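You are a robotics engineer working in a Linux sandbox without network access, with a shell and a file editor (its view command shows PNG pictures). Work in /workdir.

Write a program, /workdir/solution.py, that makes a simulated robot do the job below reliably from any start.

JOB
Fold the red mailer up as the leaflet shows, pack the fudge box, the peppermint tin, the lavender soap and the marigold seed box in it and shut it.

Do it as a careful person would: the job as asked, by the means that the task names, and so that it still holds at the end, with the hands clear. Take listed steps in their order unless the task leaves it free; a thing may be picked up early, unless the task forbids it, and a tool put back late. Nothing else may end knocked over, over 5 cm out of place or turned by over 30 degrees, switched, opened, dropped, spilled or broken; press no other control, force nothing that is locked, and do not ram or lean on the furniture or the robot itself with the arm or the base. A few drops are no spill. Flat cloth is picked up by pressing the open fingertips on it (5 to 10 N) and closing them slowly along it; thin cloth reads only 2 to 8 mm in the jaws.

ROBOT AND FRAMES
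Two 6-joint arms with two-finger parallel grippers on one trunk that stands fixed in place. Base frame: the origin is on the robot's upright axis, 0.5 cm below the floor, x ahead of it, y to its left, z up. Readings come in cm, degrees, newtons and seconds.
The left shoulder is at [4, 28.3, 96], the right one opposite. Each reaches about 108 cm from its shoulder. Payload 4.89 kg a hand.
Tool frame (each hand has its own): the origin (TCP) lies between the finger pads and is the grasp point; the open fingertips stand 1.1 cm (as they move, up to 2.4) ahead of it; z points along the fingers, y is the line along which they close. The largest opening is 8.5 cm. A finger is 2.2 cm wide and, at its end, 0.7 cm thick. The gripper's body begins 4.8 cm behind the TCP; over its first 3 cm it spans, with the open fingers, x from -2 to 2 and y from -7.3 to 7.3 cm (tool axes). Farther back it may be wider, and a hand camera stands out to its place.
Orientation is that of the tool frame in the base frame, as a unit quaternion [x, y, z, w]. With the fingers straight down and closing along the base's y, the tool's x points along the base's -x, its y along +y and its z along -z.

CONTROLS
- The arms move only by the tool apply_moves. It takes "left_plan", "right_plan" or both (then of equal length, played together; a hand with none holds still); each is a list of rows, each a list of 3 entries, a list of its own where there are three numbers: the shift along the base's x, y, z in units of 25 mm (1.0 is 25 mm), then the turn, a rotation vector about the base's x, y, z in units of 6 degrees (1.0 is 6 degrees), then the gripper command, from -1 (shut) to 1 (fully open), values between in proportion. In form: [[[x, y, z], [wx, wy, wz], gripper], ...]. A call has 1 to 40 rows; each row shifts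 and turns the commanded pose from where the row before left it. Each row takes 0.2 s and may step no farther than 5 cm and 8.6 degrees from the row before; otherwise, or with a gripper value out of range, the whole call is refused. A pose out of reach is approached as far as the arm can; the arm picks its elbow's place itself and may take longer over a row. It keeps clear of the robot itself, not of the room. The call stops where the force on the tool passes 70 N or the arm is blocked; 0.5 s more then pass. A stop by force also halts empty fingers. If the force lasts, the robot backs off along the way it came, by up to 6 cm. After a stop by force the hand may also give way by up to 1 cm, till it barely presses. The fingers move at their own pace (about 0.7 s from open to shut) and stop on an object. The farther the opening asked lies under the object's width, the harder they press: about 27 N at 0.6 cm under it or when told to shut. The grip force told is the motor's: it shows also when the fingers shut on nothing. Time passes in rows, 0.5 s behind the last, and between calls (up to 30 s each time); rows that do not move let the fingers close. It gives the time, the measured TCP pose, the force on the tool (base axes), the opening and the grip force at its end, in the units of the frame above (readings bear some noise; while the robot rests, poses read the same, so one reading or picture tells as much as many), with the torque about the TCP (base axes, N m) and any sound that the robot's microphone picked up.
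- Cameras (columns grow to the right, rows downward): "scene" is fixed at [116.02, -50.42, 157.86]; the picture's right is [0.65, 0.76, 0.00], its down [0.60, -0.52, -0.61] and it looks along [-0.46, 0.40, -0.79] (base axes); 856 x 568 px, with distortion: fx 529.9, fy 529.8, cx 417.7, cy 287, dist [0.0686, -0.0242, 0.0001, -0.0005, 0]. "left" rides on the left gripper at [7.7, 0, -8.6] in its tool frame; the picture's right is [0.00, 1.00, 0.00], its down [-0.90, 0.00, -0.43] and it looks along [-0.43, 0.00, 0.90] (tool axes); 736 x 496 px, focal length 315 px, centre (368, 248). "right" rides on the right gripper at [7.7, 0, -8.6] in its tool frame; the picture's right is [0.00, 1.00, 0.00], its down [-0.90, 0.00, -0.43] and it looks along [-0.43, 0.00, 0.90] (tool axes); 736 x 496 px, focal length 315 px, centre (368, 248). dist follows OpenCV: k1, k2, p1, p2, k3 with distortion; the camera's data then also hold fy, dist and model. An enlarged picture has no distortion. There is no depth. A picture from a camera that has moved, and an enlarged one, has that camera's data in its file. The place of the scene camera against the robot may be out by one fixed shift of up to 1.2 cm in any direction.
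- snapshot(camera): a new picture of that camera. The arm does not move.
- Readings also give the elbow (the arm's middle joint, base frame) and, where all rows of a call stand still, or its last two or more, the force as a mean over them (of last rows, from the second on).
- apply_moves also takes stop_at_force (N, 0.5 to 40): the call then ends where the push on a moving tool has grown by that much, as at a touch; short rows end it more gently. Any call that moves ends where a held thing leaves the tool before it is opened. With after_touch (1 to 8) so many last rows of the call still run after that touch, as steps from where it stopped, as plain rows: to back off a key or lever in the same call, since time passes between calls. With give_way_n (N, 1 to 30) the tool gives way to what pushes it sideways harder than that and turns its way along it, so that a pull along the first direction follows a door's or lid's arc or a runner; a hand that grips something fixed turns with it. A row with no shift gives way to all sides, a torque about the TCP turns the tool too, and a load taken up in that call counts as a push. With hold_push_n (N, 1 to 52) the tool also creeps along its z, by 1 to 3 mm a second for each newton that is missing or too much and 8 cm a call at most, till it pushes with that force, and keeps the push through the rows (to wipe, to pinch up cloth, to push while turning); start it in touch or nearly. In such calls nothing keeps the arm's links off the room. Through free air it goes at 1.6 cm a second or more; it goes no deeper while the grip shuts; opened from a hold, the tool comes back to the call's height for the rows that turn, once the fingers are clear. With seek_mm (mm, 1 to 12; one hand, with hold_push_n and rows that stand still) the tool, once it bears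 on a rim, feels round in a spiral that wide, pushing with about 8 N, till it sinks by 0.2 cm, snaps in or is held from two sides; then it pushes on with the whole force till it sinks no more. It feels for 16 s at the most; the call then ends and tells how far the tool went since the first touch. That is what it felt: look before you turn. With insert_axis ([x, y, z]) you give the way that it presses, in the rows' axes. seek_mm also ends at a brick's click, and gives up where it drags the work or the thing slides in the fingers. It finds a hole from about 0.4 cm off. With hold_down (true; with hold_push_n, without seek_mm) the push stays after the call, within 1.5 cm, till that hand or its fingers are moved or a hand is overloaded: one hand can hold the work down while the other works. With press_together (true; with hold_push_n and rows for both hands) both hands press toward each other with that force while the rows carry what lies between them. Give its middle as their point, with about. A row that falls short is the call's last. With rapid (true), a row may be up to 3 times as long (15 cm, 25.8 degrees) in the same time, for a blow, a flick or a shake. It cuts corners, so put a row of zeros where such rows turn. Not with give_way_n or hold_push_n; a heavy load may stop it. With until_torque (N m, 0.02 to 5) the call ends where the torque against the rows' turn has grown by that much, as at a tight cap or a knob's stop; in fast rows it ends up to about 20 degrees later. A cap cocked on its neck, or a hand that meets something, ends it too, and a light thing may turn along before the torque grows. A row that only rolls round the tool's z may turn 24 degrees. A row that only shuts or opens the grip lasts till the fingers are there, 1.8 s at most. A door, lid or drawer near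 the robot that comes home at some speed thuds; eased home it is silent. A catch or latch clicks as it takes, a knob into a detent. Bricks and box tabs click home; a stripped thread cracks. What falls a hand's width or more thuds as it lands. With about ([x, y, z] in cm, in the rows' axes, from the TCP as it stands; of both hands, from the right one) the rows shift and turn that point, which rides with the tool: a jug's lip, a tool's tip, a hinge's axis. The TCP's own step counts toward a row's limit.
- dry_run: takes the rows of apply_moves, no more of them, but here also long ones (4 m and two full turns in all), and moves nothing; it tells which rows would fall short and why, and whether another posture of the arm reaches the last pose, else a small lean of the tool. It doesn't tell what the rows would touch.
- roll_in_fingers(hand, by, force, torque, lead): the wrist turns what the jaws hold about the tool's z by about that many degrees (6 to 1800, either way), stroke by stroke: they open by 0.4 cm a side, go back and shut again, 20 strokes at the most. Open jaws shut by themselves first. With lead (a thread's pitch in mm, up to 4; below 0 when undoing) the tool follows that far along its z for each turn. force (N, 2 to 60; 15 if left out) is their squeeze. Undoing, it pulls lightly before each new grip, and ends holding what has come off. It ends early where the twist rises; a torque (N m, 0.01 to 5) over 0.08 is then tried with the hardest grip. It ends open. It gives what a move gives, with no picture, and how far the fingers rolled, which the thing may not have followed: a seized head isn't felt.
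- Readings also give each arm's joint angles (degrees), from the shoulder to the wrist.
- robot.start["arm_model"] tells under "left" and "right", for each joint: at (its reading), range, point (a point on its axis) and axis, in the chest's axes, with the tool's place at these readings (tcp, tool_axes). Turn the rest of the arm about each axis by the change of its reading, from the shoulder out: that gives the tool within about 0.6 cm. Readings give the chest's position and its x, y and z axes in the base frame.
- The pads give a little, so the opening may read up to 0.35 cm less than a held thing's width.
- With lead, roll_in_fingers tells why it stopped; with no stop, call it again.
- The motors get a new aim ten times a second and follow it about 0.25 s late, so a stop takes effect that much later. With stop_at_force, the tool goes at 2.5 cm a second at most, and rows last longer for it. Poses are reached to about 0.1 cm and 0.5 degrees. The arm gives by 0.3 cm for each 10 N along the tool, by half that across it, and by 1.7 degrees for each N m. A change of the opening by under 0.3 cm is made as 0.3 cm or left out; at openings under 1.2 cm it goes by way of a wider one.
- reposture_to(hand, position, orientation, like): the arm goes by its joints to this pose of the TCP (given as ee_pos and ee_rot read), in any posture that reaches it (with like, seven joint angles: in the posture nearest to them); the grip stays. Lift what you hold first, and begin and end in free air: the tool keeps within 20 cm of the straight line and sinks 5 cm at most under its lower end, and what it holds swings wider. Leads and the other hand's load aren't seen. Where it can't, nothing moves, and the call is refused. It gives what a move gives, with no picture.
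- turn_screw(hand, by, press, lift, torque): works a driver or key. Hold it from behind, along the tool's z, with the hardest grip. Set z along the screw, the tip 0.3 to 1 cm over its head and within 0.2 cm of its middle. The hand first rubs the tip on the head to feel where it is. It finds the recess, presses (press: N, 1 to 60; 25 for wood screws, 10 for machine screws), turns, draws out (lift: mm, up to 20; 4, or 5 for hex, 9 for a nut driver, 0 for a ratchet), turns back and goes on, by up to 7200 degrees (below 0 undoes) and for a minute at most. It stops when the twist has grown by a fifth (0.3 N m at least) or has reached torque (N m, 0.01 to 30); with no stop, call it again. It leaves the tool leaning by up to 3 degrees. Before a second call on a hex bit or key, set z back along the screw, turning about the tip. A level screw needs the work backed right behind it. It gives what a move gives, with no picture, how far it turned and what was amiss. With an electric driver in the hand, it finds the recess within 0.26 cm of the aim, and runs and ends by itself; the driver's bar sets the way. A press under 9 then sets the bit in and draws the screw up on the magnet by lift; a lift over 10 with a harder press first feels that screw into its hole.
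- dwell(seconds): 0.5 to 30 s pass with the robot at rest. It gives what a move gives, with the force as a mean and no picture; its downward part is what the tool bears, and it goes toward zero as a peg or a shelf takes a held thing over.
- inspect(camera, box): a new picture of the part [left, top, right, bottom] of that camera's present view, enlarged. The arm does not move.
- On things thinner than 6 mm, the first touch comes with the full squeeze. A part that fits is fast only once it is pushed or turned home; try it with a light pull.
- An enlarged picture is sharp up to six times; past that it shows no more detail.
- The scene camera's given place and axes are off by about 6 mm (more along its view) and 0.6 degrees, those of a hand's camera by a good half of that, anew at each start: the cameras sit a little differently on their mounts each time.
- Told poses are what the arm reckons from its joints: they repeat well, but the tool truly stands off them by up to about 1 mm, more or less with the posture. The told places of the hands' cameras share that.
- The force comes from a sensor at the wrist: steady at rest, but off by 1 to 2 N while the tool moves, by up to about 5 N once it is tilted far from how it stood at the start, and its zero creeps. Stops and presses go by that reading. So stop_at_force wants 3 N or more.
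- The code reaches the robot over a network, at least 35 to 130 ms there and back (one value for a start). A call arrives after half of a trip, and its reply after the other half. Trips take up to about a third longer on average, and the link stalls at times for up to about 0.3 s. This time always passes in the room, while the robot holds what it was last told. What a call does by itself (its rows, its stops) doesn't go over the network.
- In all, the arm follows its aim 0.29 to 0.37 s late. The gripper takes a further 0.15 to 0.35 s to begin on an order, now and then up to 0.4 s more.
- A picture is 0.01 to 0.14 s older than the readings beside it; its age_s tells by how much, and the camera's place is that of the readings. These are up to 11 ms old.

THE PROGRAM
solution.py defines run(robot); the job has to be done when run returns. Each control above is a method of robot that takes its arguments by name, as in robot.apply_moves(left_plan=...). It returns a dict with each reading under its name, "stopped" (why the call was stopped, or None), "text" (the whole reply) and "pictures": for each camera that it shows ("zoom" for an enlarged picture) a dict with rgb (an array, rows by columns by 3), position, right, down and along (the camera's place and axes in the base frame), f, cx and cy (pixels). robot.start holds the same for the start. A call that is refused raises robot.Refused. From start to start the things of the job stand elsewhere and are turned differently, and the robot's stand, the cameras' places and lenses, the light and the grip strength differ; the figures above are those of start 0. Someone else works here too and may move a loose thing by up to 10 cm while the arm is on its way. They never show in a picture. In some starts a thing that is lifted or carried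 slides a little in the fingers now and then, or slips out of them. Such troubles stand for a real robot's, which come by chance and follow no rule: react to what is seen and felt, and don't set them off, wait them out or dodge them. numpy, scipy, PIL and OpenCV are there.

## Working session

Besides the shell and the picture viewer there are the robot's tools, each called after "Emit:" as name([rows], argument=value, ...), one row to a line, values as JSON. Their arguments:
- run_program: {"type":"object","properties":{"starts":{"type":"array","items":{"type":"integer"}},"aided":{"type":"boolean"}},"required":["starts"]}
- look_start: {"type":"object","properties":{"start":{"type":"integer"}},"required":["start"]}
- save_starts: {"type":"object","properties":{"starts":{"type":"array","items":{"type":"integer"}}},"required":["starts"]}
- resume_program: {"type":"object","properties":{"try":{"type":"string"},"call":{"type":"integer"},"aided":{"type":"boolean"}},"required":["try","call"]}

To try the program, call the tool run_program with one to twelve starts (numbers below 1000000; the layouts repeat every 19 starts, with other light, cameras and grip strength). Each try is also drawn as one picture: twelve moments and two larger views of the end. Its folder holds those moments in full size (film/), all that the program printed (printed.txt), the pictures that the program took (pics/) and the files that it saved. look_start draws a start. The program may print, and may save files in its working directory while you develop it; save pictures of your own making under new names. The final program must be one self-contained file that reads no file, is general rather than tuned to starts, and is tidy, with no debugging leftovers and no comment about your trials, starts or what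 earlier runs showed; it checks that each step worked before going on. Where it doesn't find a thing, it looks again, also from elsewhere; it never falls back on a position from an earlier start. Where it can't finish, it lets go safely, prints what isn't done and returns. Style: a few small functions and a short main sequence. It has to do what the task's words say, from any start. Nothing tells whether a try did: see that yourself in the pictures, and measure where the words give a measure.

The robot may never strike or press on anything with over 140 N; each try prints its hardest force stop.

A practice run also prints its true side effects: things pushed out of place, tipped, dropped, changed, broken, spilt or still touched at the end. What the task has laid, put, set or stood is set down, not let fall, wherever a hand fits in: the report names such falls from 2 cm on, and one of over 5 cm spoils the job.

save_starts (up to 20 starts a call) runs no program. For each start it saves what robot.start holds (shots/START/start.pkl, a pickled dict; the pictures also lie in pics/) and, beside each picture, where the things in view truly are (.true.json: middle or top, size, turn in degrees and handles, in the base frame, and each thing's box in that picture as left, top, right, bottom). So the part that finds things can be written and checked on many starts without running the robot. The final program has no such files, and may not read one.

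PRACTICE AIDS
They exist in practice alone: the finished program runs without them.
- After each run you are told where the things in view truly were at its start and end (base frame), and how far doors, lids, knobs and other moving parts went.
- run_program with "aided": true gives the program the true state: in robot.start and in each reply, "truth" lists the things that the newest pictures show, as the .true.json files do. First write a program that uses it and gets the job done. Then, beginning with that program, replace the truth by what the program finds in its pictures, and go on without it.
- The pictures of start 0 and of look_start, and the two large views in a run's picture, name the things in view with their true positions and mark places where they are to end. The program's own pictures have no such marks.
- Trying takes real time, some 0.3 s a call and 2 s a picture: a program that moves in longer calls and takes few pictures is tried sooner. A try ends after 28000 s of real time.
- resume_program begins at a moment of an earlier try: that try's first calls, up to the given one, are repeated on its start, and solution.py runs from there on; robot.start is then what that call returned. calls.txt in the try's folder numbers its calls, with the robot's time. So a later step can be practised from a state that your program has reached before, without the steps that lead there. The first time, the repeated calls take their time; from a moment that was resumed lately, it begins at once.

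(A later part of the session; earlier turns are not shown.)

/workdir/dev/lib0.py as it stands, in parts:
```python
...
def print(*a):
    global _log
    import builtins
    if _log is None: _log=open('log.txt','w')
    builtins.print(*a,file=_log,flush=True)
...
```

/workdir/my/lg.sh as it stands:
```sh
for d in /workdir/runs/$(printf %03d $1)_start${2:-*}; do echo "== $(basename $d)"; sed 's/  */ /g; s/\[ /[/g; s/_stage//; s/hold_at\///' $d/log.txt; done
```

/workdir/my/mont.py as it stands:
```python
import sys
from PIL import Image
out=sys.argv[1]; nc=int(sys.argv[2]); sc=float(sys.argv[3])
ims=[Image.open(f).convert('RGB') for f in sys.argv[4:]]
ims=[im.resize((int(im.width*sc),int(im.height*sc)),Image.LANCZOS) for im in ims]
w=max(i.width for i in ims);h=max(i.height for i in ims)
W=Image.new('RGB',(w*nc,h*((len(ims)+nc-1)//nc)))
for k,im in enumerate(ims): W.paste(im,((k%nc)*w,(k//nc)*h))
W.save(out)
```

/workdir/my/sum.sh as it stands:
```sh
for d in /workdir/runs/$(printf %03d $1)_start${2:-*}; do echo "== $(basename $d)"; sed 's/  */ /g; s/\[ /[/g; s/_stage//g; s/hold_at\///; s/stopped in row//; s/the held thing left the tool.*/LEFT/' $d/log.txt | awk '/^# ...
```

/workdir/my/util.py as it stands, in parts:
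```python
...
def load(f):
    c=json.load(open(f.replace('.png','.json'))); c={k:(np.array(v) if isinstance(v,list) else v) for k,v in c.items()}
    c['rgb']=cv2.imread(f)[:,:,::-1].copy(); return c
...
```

```bash
cd /workdir; sh my/sum.sh 38; sh my/lg.sh 38 | grep -E "==|meas |measure|inside" | cut -c1-140
```

```text
== 038_start1
#2  STOP 82 back/crease_back  7 (right hand): LEFT
#7  STOP 288 roll/seat_tabs  4 (right hand): LEFT
#7  STOP 295 roll/seat_tabs  4 (right hand): LEFT
#7  TROUBLE 302 the tabs did not click home ['roll']
#7 locking the right side call 308 t=548
#7  STOP 322 roll/seat_tabs  4 (right hand): LEFT
#7  STOP 329 roll/seat_tabs  4 (right hand): LEFT
#7  TROUBLE 336 the tabs did not click home ['roll']
#7 locking the right side call 342 t=599
#7  STOP 356 roll/seat_tabs  4 (right hand): LEFT
#7  STOP 363 roll/seat_tabs  4 (right hand): LEFT
#7  TROUBLE 370 the tabs did not click home ['roll']
#7 locking the right side call 376 t=652
#7  STOP 390 roll/seat_tabs  4 (right hand): LEFT
#7  STOP 397 roll/seat_tabs  4 (right hand): LEFT
#7  TROUBLE 404 the tabs did not click home ['roll']
#7 PRINT Stopped because the tabs did not click home. Not done: locking the right side, locking the left side, the right lid wing, the left lid wing, the tuck flap, packing the fudge box, packing the peppermint
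#7 END 410 t=704 bw=79 fw=90 lbe=84 lfe=90 low=43 rbe=84 rfe=89 riw=59 row=41 rwt=43
== 038_start10
#1  TROUBLE 50 an arm was held up: out of reach ['front', 'push_blank', 'travel', 'move']
#1 the front wall call 59 t=135
#16 END 571 t=1111 bw=91 fw=89 lbe=90 lfe=90 liw=86 llw=88 low=90 lwt=94 l=91 rbe=90 rfe=90 riw=94 rlw=89 row=90 rwt=85 tf=88
== 038_start55
#7  STOP 274 roll/seat_tabs  4 (right hand): LEFT
#7  STOP 281 roll/seat_tabs  5 (right hand): LEFT
#7  TROUBLE 288 the tabs did not click home ['roll']
#7 locking the right side call 294 t=538
#7  STOP 312 roll/seat_tabs  4 (right hand): LEFT
#7  STOP 319 roll/seat_tabs  4 (right hand): LEFT
#7  TROUBLE 326 the tabs did not click home ['roll']
#7 locking the right side call 332 t=596
#7  STOP 350 roll/seat_tabs  5 (right hand): LEFT
#7  TROUBLE 363 the tabs did not click home ['roll']
#7 locking the right side call 369 t=652
#7  TROUBLE 395 the tabs did not click home ['roll']
#7 PRINT Stopped because the tabs did not click home. Not done: locking the right side, locking the left side, the right lid wing, the left lid wing, the tuck flap, packing the fudge box, packing the peppermint
#7 END 401 t=704 bw=72 fw=90 lbe=78 lfe=90 low=40 rbe=79 rfe=89 riw=68 row=40 rwt=36
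== 038_start9
#1  22 front/push_blank/clear_zone/move_aside/pick_up/squeeze heard: crack
#7  TROUBLE 292 the jaws read 3.53 cm on 3 layers of card ['roll', 'roll_side', 'expect']
#7 locking the right side call 298 t=591
#7  TROUBLE 313 the jaws read 4.19 cm on 3 layers of card ['roll', 'roll_side', 'expect']
#7 locking the right side call 319 t=640
#7  TROUBLE 334 the jaws read 4.4 cm on 3 layers of card ['roll', 'roll_side', 'expect']
#7 locking the right side call 340 t=689
#7  TROUBLE 355 the jaws read 4.28 cm on 3 layers of card ['roll', 'roll_side', 'expect']
#7 PRINT Stopped because the jaws read 4.28 cm on 3 layers of card. Not done: locking the right side, locking the left side, the right lid wing, the left lid wing, the tuck flap, packing the fudge box, packing 
#7 END 361 t=739 bw=87 fw=90 lbe=87 lfe=93 low=43 rbe=82 rfe=86 riw=42 row=42 rwt=56
== 038_start1
 loc 67 p29 measure 0.3 n842 e[1 -1 1] 0 fw=89 lfe=-58 rfe=-30
 meas 67 p29 front:93 | 
 loc 91 p38 crease_back/measure 0.1 n157 e[1 0 1] -0 bw=30
 meas 91 p38 back:30 | 
 loc 115 p47 measure 0.4 n275 e[-1 -1 1] -0 bw=82 lbe=-18 rbe=-4
 meas 115 p47 back:84 | 
 loc 120 p50 measure 0.2 n381 e[0 -2 1] -0 
 meas 120 p50 back:84 front:90 | 
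 loc 164 p63 measure 0.2 n394 e[0 -2 1] 0 lfe=90
 meas 164 p63 back ear:84 front ear:84 back:75 front:93 | 
 loc 203 p78 measure 0.2 n449 e[0 -2 1] 0 bw=82
 meas 203 p78 back ear:84 front ear:84 back:84 front:93 | 
 loc 233 p87 measure 0.5 n302 e[2 -1 1] 0 bw=80 rbe=89 row=44
 meas 233 p87 outer:48 | 
 loc 261 p96 measure 0.3 n174 e[1 -3 1] 0 lbe=88 low=86
 meas 261 p96 outer:48 | 
== 038_start10
 loc 59 p17 measure 0.2 n769 e[2 1 1] -0 
 meas 59 p17 front:0 | 
 loc 113 p40 measure 0.9 n788 e[1 0 0] 0 fw=88 lfe=-52 rfe=-28
 meas 113 p40 front:90 | 
 loc 136 p49 crease_back/measure 0.7 n106 e[5 2 1] 0 bw=29
 meas 136 p49 back:30 | 
 loc 160 p58 measure 0.1 n238 e[0 0 1] -0 bw=90 fw=78 lbe=-66 rbe=-31
 meas 160 p58 back:90 | 
 loc 165 p61 measure 0.1 n314 e[1 0 1] 0 lbe=-31
 meas 165 p61 back:90 front:81 | 
 loc 220 p75 measure 0.1 n402 e[1 -2 0] -0 fw=88 lfe=90 rbe=-29
 meas 220 p75 back ear:84 front ear:84 back:78 front:90 | 
 loc 259 p90 measure 0.3 n435 e[2 -1 0] 0 bw=91
 meas 259 p90 back ear:84 front ear:84 back:93 front:90 | 
 loc 289 p99 measure 0.4 n321 e[2 -1 0] 0 bw=87 rbe=89 row=44
 meas 289 p99 outer:48 | 
 loc 317 p108 measure 0.3 n171 e[5 -2 0] 0 bw=84 fw=88 lbe=89 low=86
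 meas 317 p108 outer:48 | 
 loc 395 p135 measure 0.3 n373 e[1 -1 0] 0 rlw=89
 meas 395 p135 wing:87 | 
 loc 419 p144 measure 0.1 n423 e[1 -2 0] 0 llw=87 rwt=85
 meas 419 p144 wing:87 | 
 loc 452 p156 measure 1.6 n408 e[1 -2 0] -0 tf=45
 meas 452 p156 tuck:45 | 
 inside True [-3.5 0.4 1.3] 0
 inside True [-3.3 0.3 3.2] 0
 inside True [3.1 0.3 1.3] 0
 inside True [3.3 0.4 3.3] 0
 loc 571 p186 measure 0.1 n465 e[1 -2 0] -0 l=91 tf=88
 meas 571 p186 tuck:90 lid:90 | 
== 038_start55
 loc 55 p23 measure 0.3 n857 e[0 -1 0] -0 fw=90 lfe=-31 rfe=-60
 meas 55 p23 front:93 | 
 loc 78 p32 crease_back/measure 0.2 n191 e[1 0 0] -0 bw=30
 meas 78 p32 back:30 | 
 loc 102 p41 measure 0.1 n314 e[0 -1 0] -0 bw=83 lbe=-22 rbe=-6
 meas 102 p41 back:87 | 
 loc 107 p44 measure 0.2 n399 e[0 -1 0] -0 
 meas 107 p44 back:87 front:90 | 
 loc 150 p57 measure 0.2 n448 e[-1 -1 0] -0 lfe=91
 meas 150 p57 back ear:84 front ear:84 back:72 front:90 | 
 loc 189 p72 measure 0.4 n487 e[0 0 0] -0 bw=82
 meas 189 p72 back ear:84 front ear:84 back:84 front:93 | 
 loc 219 p81 measure 0.4 n367 e[1 -1 0] -1 bw=75 row=44
 meas 219 p81 outer:45 | 
 loc 247 p90 measure 0.5 n189 e[-1 -2 0] 0 lbe=88 low=44
 meas 247 p90 outer:45 | 
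== 038_start9
 loc 96 p31 measure 0.6 n835 e[-1 -1 1] 0 fw=90 lfe=-32 rfe=-61
 meas 96 p31 front:93 | 
 loc 119 p40 crease_back/measure 0.2 n169 e[1 0 1] -0 bw=30
 meas 119 p40 back:33 | 
 loc 143 p49 measure 0.3 n298 e[0 0 1] 0 bw=88 fw=88 lbe=-52 rbe=-23
 meas 143 p49 back:90 | 
 loc 148 p52 measure 0.1 n430 e[-1 1 1] 0 
 meas 148 p52 back:90 front:90 | 
 loc 179 p64 measure 0.3 n488 e[-2 1 1] -0 lfe=93
 meas 179 p64 back ear:84 front ear:84 back:78 front:93 | 
 loc 218 p79 measure 0.1 n531 e[-2 0 1] 0 bw=89
 meas 218 p79 back ear:84 front ear:84 back:90 front:87 | 
 loc 247 p88 measure 0.3 n363 e[0 0 1] -0 bw=84 row=44
 meas 247 p88 outer:45 | 
 loc 277 p97 measure 0.5 n207 e[1 0 1] 1 low=87
 meas 277 p97 outer:48 | 
```

```bash
cd /workdir && cat > my/tr.sh <<'EOF'
# tr.sh RUN START FROM TO
awk -v a=$3 -v b=$4 '$1>=a && $1<=b' /workdir/runs/$(printf %03d $1)_start$2/trace.txt | sed 's/  */ /g; s/\[ /[/g; s/ \]/]/g; s/_stage//; s/hold_at\///; s/approach\/travel/appr/; s/wait\/wait/wait/; s/[lr]\[[-0-9. ]* [34][0-9]\.[0-9]*\] F\[[-0-9 ]*\] w8\.[0-9]* //g; s/^\([0-9]*\) [a-z_\/]*\/\([a-z_]*\/[a-z_]*\) /\1 \2 /'
EOF
sh my/lg.sh 38 9 | grep -m3 "sight p[7-9]"; sh my/tr.sh 38 9 17 25; echo; sh my/tr.sh 38 9 278 293; echo; sh my/tr.sh 38 55 90 103; echo;  sh my/tr.sh 38 55 178 268 | grep -E "bw=|roll_side|right_back"
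```

```text
 sight p7 fudge True [79.5 4. ] 55 e[-1. -4.] -1 ds[-0. 0.1 -0.1] tilt0
 sight p8 peppe True [75.7 -5.3] 170 e[-1. 1.] 4 ds[-0.3 -0.4 -0.7] tilt0
17 move_aside/pick_up r[-41.3 -16.8 2.9] F[0 0 0] w6.91 e[-1 2 1] 0 
18 pick_up/squeeze r[-41.3 -16.8 2.9] F[0 0 0] w4.15 g2 e[-1 2 1] 0 
19 squeeze/wait r[-41.3 -16.8 2.9] F[0 0 1] w4.15 g2 e[-1 2 1] 0 
20 pick_up/squeeze r[-41.2 -16.8 3.] F[0 0 0] w4.71 e[-1 2 1] 0 
21 squeeze/wait r[-41.2 -16.8 3.] F[0 0 0] w3.84 g3 e[-1 2 1] 0 
22 pick_up/squeeze r[-41.2 -16.8 3.] F[0 0 1] w3.72 g9 e[-1 2 1] 0 
23 squeeze/wait r[-41.2 -16.8 3.] F[0 0 1] w3.72 g9 e[-1 2 1] 0 
24 move_aside/pick_up r[-41.2 -16.8 4.4] F[0 0 -1] w3.72 g9 e[-1 2 1] 0 
25 set_down/travel r[20.5 31.4 4.4] F[0 0 0] w3.72 g9 e[-1 2 1] 0 

278 pinch/appr l[-5.7 -5.2 11.3] F[-1 0 0] w6.04 e[1 0 1] 1 low=44
282 roll/pinch l[-4.5 -5.1 5.4] F[-1 -1 -1] w6.04 e[-1 0 1] 0 
283 roll/pinch l[-4.5 -5.1 5.4] F[-1 -1 0] w0.28 g38 e[-2 5 1] 0 
284 roll/hold_at l[-4.7 -5.1 5.4] F[0 -1 0] w0.28 g38 e[-4 6 1] 0 
285 roll/hold_at l[-4.6 -5.2 5.4] F[-1 -3 11] w0.31 g38 e[-3 6 1] 1 
286 roll_side/appr l[-4.6 -5.1 5.4] F[-2 -3 12] w0.31 g38 r[25.2 -0.6 10.8] F[0 1 1] w4.28 e[-3 6 1] 1 
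290 roll/roll_side l[-3.9 -5.7 5.4] F[-2 -3 13] w0.31 g38 r[13. -0.6 13.2] F[0 2 -1] w4.28 e[5 0 1] -0 rbe=89 riw=4 row=89 rwt=4
291 roll/roll_side l[-4.3 -5.6 5.4] F[-10 -2 9] w0.31 g38 r[7.9 -0.4 5.] F[3 0 17] w4.03 g6 e[1 1 1] 1 riw=75 rwt=81
292 roll/roll_side l[-4. -5.6 5.4] F[-5 0 9] w0.31 g38 r[8.5 -0.5 5.1] F[-6 -1 16] w3.53 g18 e[3 1 1] -0 rfe=89 rwt=88
293 let_go l[-4. -5.6 5.4] F[-4 0 9] w0.31 g38 r[8.4 -0.7 5.7] F[0 2 4] w5.95 g2 e[4 1 1] -0 riw=58 rwt=80

91 fold_back/get_under l[-3.5 23.3 17.4] F[0 0 0] w1.29 r[17.2 0. 1.9] F[-4 -3 21] w7.62 g8 e[-1 0 0] -0 l=2
92 back/fold_back l[-3.5 0.4 22.] F[1 0 1] w1.29 r[17.2 0. 1.9] F[-4 -3 20] w7.62 g9 e[-1 0 0] -0 bw=103 l=9 tf=2
93 back/fold_back l[-3.5 3.9 6.1] F[1 0 4] w1.29 r[17.2 0.1 1.9] F[-4 -3 20] w7.62 g8 e[0 2 0] -0 bw=135 l=1
94 fold_back/bear l[-3.4 3.4 5.7] F[-2 6 22] w1.33 g1 r[17.2 0.1 1.9] F[-2 -3 19] w7.62 g8 e[1 0 0] -0 bw=139 lbe=-3 rbe=-3
95 fold_back/bear l[-3.4 3.2 5.6] F[-2 10 38] w1.33 g2 r[17.2 0. 1.9] F[-1 -3 19] w7.62 g8 e[0 -1 0] -0 bw=142 lbe=-6 rbe=-6
96 fold_back/bear l[-3.4 3.1 5.4] F[-3 6 38] w1.33 g3 r[17.2 0. 1.9] F[-1 -3 18] w7.62 g8 e[0 -1 0] -0 lbe=-10 rbe=-10
97 bear/wait l[-3.4 2.9 5.1] F[-2 1 32] w1.33 g3 r[17.2 0. 1.9] F[-1 -4 19] w7.62 g8 e[0 -1 0] -0 bw=147 lbe=-22 rbe=-22
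98 back/fold_back l[-3.5 16.1 27.7] F[0 -1 0] w1.29 r[17.2 0.1 1.9] F[-1 -3 20] w7.62 g8 e[0 -1 0] -0 bw=83 rbe=-6
99 rest/travel r[17.2 0.1 1.9] F[-2 -4 20] w7.62 g8 e[0 -1 0] -0 
103 back/release r[17.1 -0.2 5.2] F[-2 -1 -1] w8.07 e[-1 1 0] -0 

179 ear/right_back l[-4.9 -5.7 5.8] F[0 0 8] w0.3 g81 r[8.4 15.6 16.6] F[-3 -1 -1] w0.0 g68 e[-2 -1 0] -0 
180 ear/right_back l[-4.9 -5.8 5.8] F[-4 -2 11] w0.3 g81 r[8.4 5.5 17.6] F[-3 0 -1] w0.0 g68 e[-2 -1 1] -0 tilt1 bw=92
181 right_back/wait l[-4.9 -5.7 5.8] F[-3 0 10] w0.3 g80 r[8.4 5.5 17.6] F[-3 0 -1] w0.0 g68 e[-3 -1 1] -0 tilt1 l=3
182 ear/right_back l[-4.9 -5.7 5.7] F[-3 -1 15] w0.3 g80 r[17. 10.1 21.6] F[-4 -2 -1] w0.0 g69 e[-2 -1 0] -0 bw=83 l=1
198 pry/appr l[-4.7 -5.7 5.9] F[-2 -1 9] w0.3 g81 r[24.9 0.3 8.4] F[0 0 1] w1.29 e[-1 1 0] 1 bw=78
205 get_under/pry l[-4.9 -5.7 5.9] F[0 0 7] w0.3 g81 r[24.4 0.2 1.6] F[0 0 0] w1.29 e[-2 -1 0] 0 bw=76
256 roll_side/appr l[-4.7 -5.6 5.9] F[-3 -1 10] w0.3 g80 r[25.6 -0.3 10.5] F[-1 0 0] w4.37 e[-2 1 0] 0 bw=73
260 roll/roll_side l[-4.3 -5.7 5.9] F[-4 -1 10] w0.3 g81 r[13.3 -0.4 12.9] F[-1 -1 0] w4.37 e[2 0 0] -1 rbe=88 riw=4 row=86 rwt=4
261 roll/roll_side l[-4.3 -5.7 5.8] F[3 3 5] w0.3 g81 r[8.1 -0.2 6.1] F[-7 -12 51] w3.92 g32 e[3 -1 0] -1 low=42 riw=108 row=90 rwt=40
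262 roll/roll_side l[-4.2 -5.7 5.9] F[2 4 6] w0.3 g80 r[9.3 -0.2 5.8] F[0 -8 45] w0.96 g72 e[3 0 0] -1 riw=124 rwt=53
263 roll/roll_side l[-4.1 -5.7 5.8] F[7 4 3] w0.3 g80 r[8.8 -0.1 5.2] F[-10 -1 27] w3.07 g7 e[5 0 0] -1 riw=109 rwt=43
264 roll/roll_side l[-4.3 -5.8 5.9] F[-3 1 9] w0.3 g80 r[9.1 -0.3 11.5] F[0 0 0] w3.0 e[2 -2 0] -1 rbe=79 riw=68 row=51 rwt=32
```

```bash
cd /workdir && for s in 10 9 1; do sh my/tr.sh 38 $s 90 160 | grep -E "fold_back|bear" | tail -7 | sed 's/[lr]\[-*1[67][-0-9. ]*\] F\[[-0-9 ]*\] w7[.0-9]* g[0-9]* //'; echo; done; sh my/tr.sh 38 10 47 54; grep -E "rest/travel" runs/038_start9/trace.txt | sed 's/  */ /g; s/\[ /[/g' | awk '{print $1, $5, $12}' | tr '\n' ';'; sh my/lg.sh 38 10 | grep -E "place" | head -8
```

```text
150 back/fold_back l[-3.4 0.1 21.9] F[-1 2 0] w1.29 e[0 0 1] 0 bw=104 l=8 tf=2
151 back/fold_back l[-3.4 3.7 6.] F[0 2 4] w1.29 e[0 0 1] 0 bw=136 l=1
152 fold_back/bear l[-3.3 3.3 5.5] F[-4 12 19] w1.32 g2 e[0 0 0] 0 bw=142 lbe=-8 rbe=-8
153 fold_back/bear l[-3.4 3.1 5.1] F[0 17 29] w1.32 g1 e[0 0 0] 0 bw=147 lbe=-21 rbe=-21
154 fold_back/bear l[-3.4 2.9 4.9] F[-1 13 26] w1.32 g1 e[0 0 0] 0 bw=150 lbe=-32 rbe=-32
155 bear/wait l[-3.4 2.6 4.3] F[2 8 12] w1.32 g1 e[0 0 1] 0 bw=159 fw=78 lbe=-66 l=-10 rbe=-66
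156 back/fold_back l[-3.4 15.8 27.6] F[-1 2 0] w1.29 e[0 0 1] 0 bw=90 l=0 rbe=-31

133 back/fold_back l[-3.3 0.2 21.8] F[-1 1 -1] w1.27 e[-1 0 1] -0 bw=104 l=8
134 back/fold_back l[-3.2 3.8 5.9] F[-1 1 4] w1.27 e[-1 0 1] -0 bw=136 l=1
135 fold_back/bear l[-3.2 3.4 5.4] F[-4 11 17] w1.33 g1 e[-1 -1 1] -0 bw=142 lbe=-8 rbe=-8
136 fold_back/bear l[-3.2 3. 5.1] F[1 14 23] w1.36 g2 e[0 -2 1] 1 bw=147 lbe=-21 rbe=-21
137 fold_back/bear l[-3.3 2.9 4.9] F[3 9 21] w1.36 g3 e[0 -2 1] 1 bw=150 lbe=-30 rbe=-30
138 bear/wait l[-3.3 2.7 4.5] F[4 5 14] w1.36 g2 e[0 -2 1] 1 bw=155 lbe=-52 l=-8 rbe=-52
139 back/fold_back l[-3.3 16. 27.5] F[-1 0 -1] w1.27 e[0 -2 1] 1 bw=88 l=0 rbe=-23

105 back/fold_back l[-3.4 0.4 21.9] F[-1 1 -1] w1.29 e[-1 0 1] -0 bw=103 l=9 tf=2
106 back/fold_back l[-3.4 3.9 6.] F[-1 1 4] w1.29 e[-1 0 1] -0 bw=135 l=1
107 fold_back/bear l[-3.3 3.4 5.6] F[-2 8 22] w1.33 g1 e[0 -3 1] 1 bw=139 lbe=-2 rbe=-2
108 fold_back/bear l[-3.3 3. 5.4] F[-2 9 35] w1.4 g3 e[0 -5 1] 2 bw=141 lbe=-5 rbe=-5
109 fold_back/bear l[-3.3 3. 5.2] F[0 6 34] w1.36 g2 e[0 -5 1] 2 lbe=-8 rbe=-8
110 bear/wait l[-3.3 2.9 5.] F[0 3 29] w1.36 g1 e[0 -5 1] 2 bw=146 lbe=-18 rbe=-18
111 back/fold_back l[-3.4 16.1 27.5] F[-1 0 0] w1.29 e[0 -3 1] 1 bw=82 rbe=-4

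50 push_blank/travel l[11.4 -8.8 8.6] F[0 0 0] w0.0 g48 r[4.1 -9.2 6.6] F[0 0 1] w0.0 g35 e[0 2 1] -0 
51 let_go l[11.4 -8.9 8.6] F[0 0 0] w0.0 g48 r[4.1 -9.2 6.6] F[0 0 1] w1.99 e[0 2 1] -0 
52 let_go l[11.4 -8.9 8.6] F[0 0 0] w0.0 g49 r[3.3 -10.2 10.6] F[0 0 0] w1.99 e[0 2 1] -0 
53 let_go l[11.4 -8.9 8.6] F[0 0 0] w1.99 r[3.3 -10.2 10.6] F[0 0 1] w1.99 e[0 2 1] -0 
54 let_go l[10.6 -8.6 14.5] F[0 0 0] w1.99 r[3.3 -10.2 10.6] F[0 0 1] w1.99 e[0 2 1] -0 
1 107. -44.;2 114.1] 114.];13 39.6] 39.5];42 39.6] 39.6];54 39.4] 8.4];59 39.4] 39.6];64 39.5] 39.6];92 39.5] 5.3];93 39.5] 39.7];140 39.5] 1.9];145 39.4] 39.9];175 6.5] -40.8;176 39.5] 39.8];214 10.2] 39.9];215 39.4] 39.9];243 10. -23.;244 39.2] 39.9];273 39.1] 10.7];274 39.1] 40.;297 39. -0.9;298 39. -23.8;318 38.8] 11.3];319 38.8] 39.9];339 10.2] 39.9];340 38.8] 39.9];360 10.2] 39.9];361 38.8] 39.9]; place 12 [64. 1.9] -48
 place 16 [58. 7.9] -84
 place 12 [62. 5.9] -54
 place 12 [64. 1.9] -48
 place 11 [63.4 3.6] -47
 place 11 [63.3 3.7] -47
 place 13 [63.3 3.7] -89
 place 11 [61.3 5.7] -53
```

View /workdir/runs/038_start10/film.png

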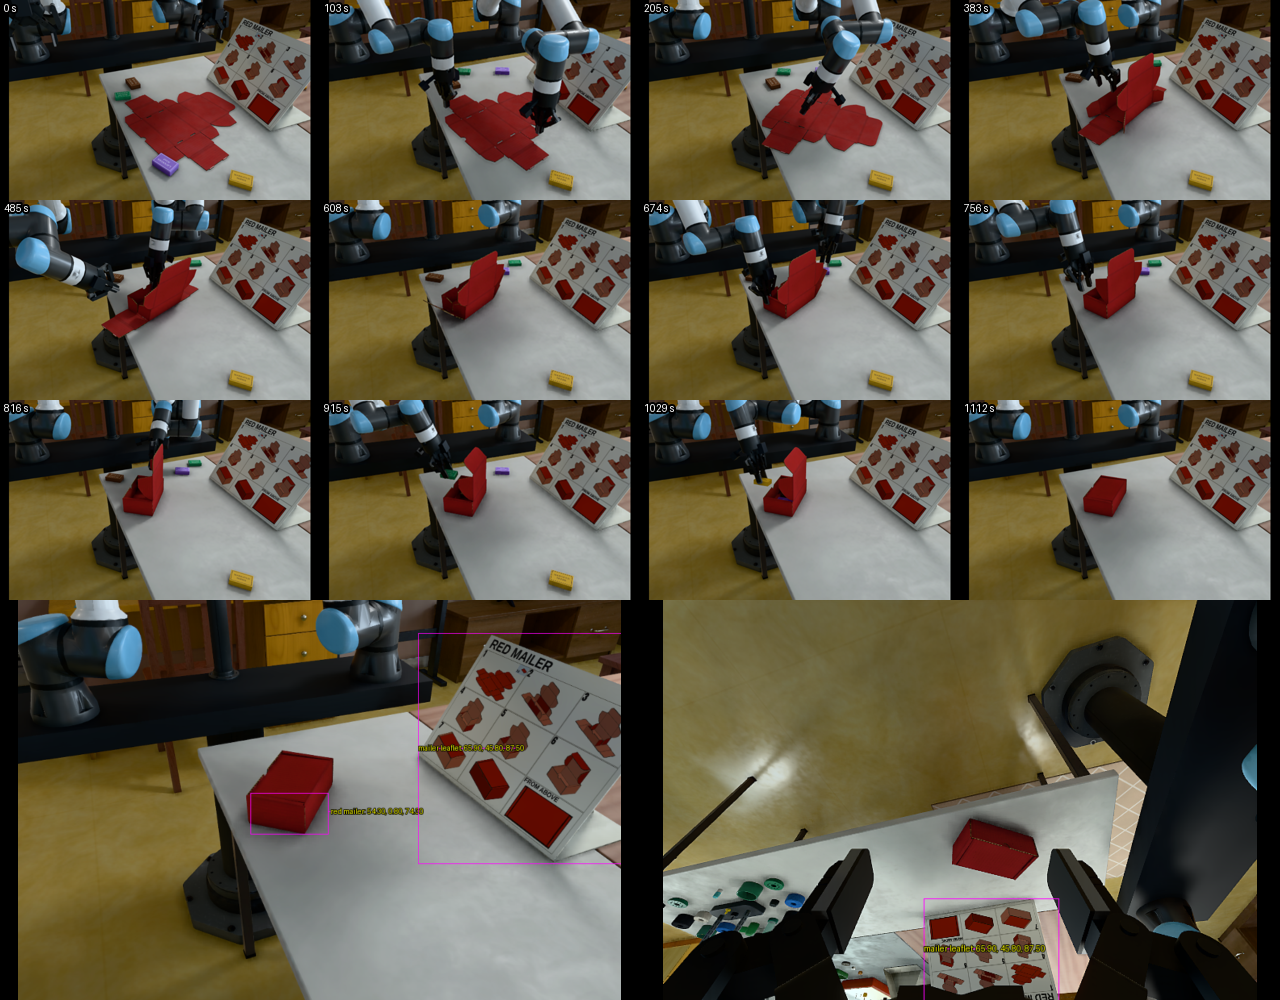

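```bash
cd /workdir && python3 - <<'EOF'
import glob,cv2,numpy as np
fs=sorted(glob.glob('runs/038_start10/pics/*_scene.png')); a=cv2.imread(fs[0],0)[280:380,670:780]; last=None
for f in fs:
    r=cv2.matchTemplate(cv2.imread(f,0)[250:410,640:820],a,cv2.TM_CCOEFF_NORMED); l=np.unravel_index(r.argmax(),r.shape)
    if l!=last: print(f[-13:],l,round(float(r.max()),2))
    last=l
EOF
sh my/tr.sh 38 10 38 49 | cut -c1-170; ls runs/038_start10/pics/*.png | sed -n 10,22p | xargs -n1 basename | tr '\n' ' '
```

```text
000_scene.png (np.int64(30), np.int64(30)) 1.0
062_scene.png (np.int64(29), np.int64(46)) 0.79
171_scene.png (np.int64(28), np.int64(47)) 0.81
184_scene.png (np.int64(29), np.int64(46)) 0.97
38 rest/travel e[3 -1 0] -0 
39 push_blank/travel r[-15.7 -8. 5.3] F[0 0 0] w0.0 g35 e[3 -1 0] -0 
40 push_blank/travel l[15.8 7.9 5.4] F[1 1 0] w0.0 g48 r[-15.8 -8. 5.3] F[0 0 1] w0.0 g34 e[3 -1 0] -0 
44 front/push_blank l[15. 7.3 2.4] F[1 1 0] w0.0 g48 r[-15. -7.3 2.4] F[-1 -1 3] w0.0 g34 e[0 2 0] -1 
45 front/push_blank l[3.9 -9.7 2.7] F[2 0 4] w0.0 g48 r[-21.1 11.7 2.4] F[-1 -2 4] w0.0 g34 e[5 41 1] -36 
46 front/push_blank l[4.5 -9.9 8.5] F[0 -1 -1] w0.0 g48 r[-21.7 11.8 8.4] F[0 0 0] w0.0 g34 e[5 41 1] -36 
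020_right.png 036_right.png 055_scene.png 056_left.png 057_right.png 062_scene.png 063_left.png 064_right.png 074_scene.png 075_left.png 076_right.png 080_scene.png 081_left.png 
```

```bash
cd /workdir && python3 my/mont.py /tmp/m.png 2 0.7 runs/038_start10/pics/{055,062}_scene.png; python3 - <<'EOF'
import pickle
d=pickle.load(open('/workdir/runs/038_start10/state_1.pkl','rb')); print(d['leaflet'])
for s in (1,55,9): print(pickle.load(open(f'/workdir/runs/038_start{s}/state_1.pkl','rb'))['leaflet'])
EOF
```

```text
{'origin': array([66.        , 35.        , 73.92602662]), 'yaw': 4}
{'origin': array([74.        , 27.        , 73.27359292]), 'yaw': -4}
{'origin': array([72.        , 27.        , 73.34547273]), 'yaw': -4}
{'origin': array([104.        , -39.        ,  74.42781554]), 'yaw': -92}
```

View /tmp/m.png

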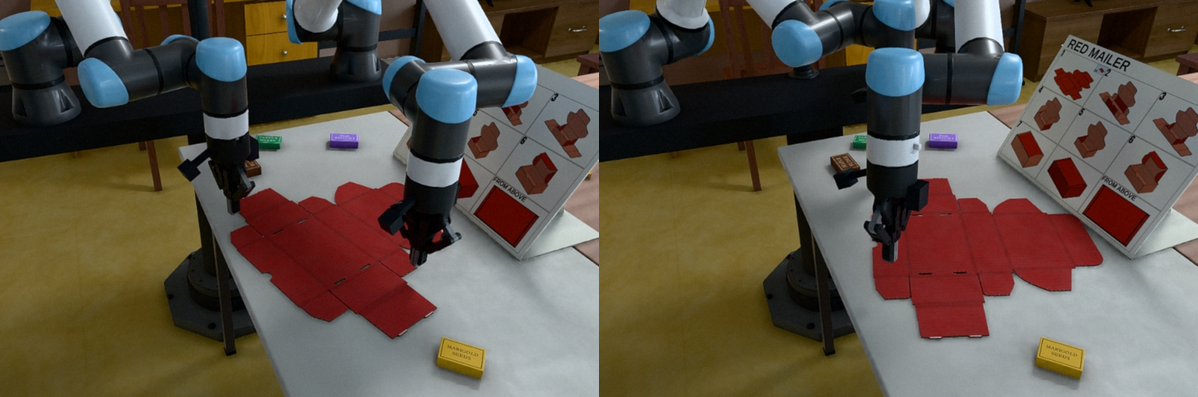

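```bash
cd /workdir && sh my/tr.sh 38 10 318 372 | grep -E "roll_side|seat_tabs" | cut -c1-175
```

```text
326 roll_side/appr l[-4.9 -5.7 5.9] F[-1 -1 12] w0.28 g55 r[25.5 -0.6 10.3] F[1 -1 0] w4.31 e[-1 -2 1] -1 
330 roll/roll_side l[-4.9 -5.8 5.9] F[-3 -1 9] w0.28 g54 r[13.2 -0.5 12.7] F[2 -1 0] w4.31 e[-1 -2 1] -0 rbe=89 riw=4 row=86 rwt=4
331 roll/roll_side l[-4.9 -5.8 5.8] F[-1 0 9] w0.28 g55 r[8.1 -0.5 3.8] F[-1 -1 1] w3.44 g1 e[-1 -2 1] -0 riw=70 row=89 rwt=88
332 roll/roll_side l[-4.9 -5.8 5.8] F[1 0 10] w0.28 g54 r[8.9 -0.5 3.9] F[-4 -2 2] w0.92 g58 e[-1 -2 1] -0 riw=110 rwt=70
333 roll/roll_side l[-4.9 -5.8 5.8] F[0 0 9] w0.28 g54 r[9. -0.5 3.8] F[0 -1 0] w3.0 e[-1 -2 1] -0 
334 roll/roll_side l[-4.9 -5.8 5.8] F[3 1 6] w0.28 g55 r[9. -0.5 11.3] F[0 -1 0] w3.0 e[-1 -2 0] -0 riw=108
335 seat_tabs/appr l[-4.9 -5.8 5.8] F[1 0 8] w0.28 g55 r[11.2 -0.2 10.] F[0 -1 1] w1.4 e[-1 -2 0] -0 
339 roll/seat_tabs l[-4.6 -5.8 5.8] F[1 1 6] w0.28 g55 r[11.3 -0.2 7.3] F[-1 -9 32] w1.6 g13 e[2 -2 0] -1 riw=93 rwt=88
340 roll/seat_tabs l[-4.6 -5.8 5.8] F[2 1 7] w0.28 g54 r[11.3 -0.2 11.5] F[1 -1 1] w1.4 e[2 -2 1] -1 low=41
353 roll_side/appr l[-25.7 -0.4 10.4] F[0 1 0] w4.31 r[9. -3.8 5.7] F[0 -1 12] w0.95 g59 e[0 -1 1] 0 
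357 roll/roll_side l[-13.4 -0.5 12.8] F[0 0 -1] w4.31 r[9.1 -3.8 5.7] F[0 0 12] w0.95 g60 e[1 -1 1] 1 liw=4 low=85 lwt=4
358 roll/roll_side l[-8.3 -0.4 4.] F[1 0 2] w3.44 g1 r[9.1 -3.7 5.7] F[0 -1 13] w0.95 g60 e[1 -1 1] 1 lbe=89 liw=60 low=89 lwt=98
359 roll/roll_side l[-9.1 -0.5 4.2] F[5 1 4] w0.92 g35 r[9. -3.7 5.7] F[-3 -3 11] w0.95 g60 e[0 -2 0] 1 liw=109 lwt=71
360 roll/roll_side l[-9.2 -0.5 3.9] F[0 1 0] w3.0 r[9.1 -3.7 5.7] F[-2 1 10] w0.95 g60 e[0 -1 1] 1 liw=104 lwt=76
361 roll/roll_side l[-9.2 -0.5 11.4] F[0 1 0] w3.0 r[9.1 -3.7 5.7] F[-1 -2 14] w0.95 g60 e[0 -1 1] 1 
362 seat_tabs/appr l[-11.4 -0.2 10.2] F[0 -2 0] w1.4 r[9.1 -3.7 5.7] F[-2 0 11] w0.95 g60 e[0 -1 1] 1 
366 roll/seat_tabs l[-11.5 -0.1 7.3] F[0 -1 23] w1.57 g10 r[8.9 -4.1 5.6] F[-1 -1 9] w0.95 g59 e[0 -3 0] -1 liw=99 lwt=80
367 roll/seat_tabs l[-11.5 -0.2 11.7] F[0 -2 -1] w1.4 r[8.9 -4.1 5.6] F[-1 1 10] w0.95 g60 e[0 -3 1] -1 
```

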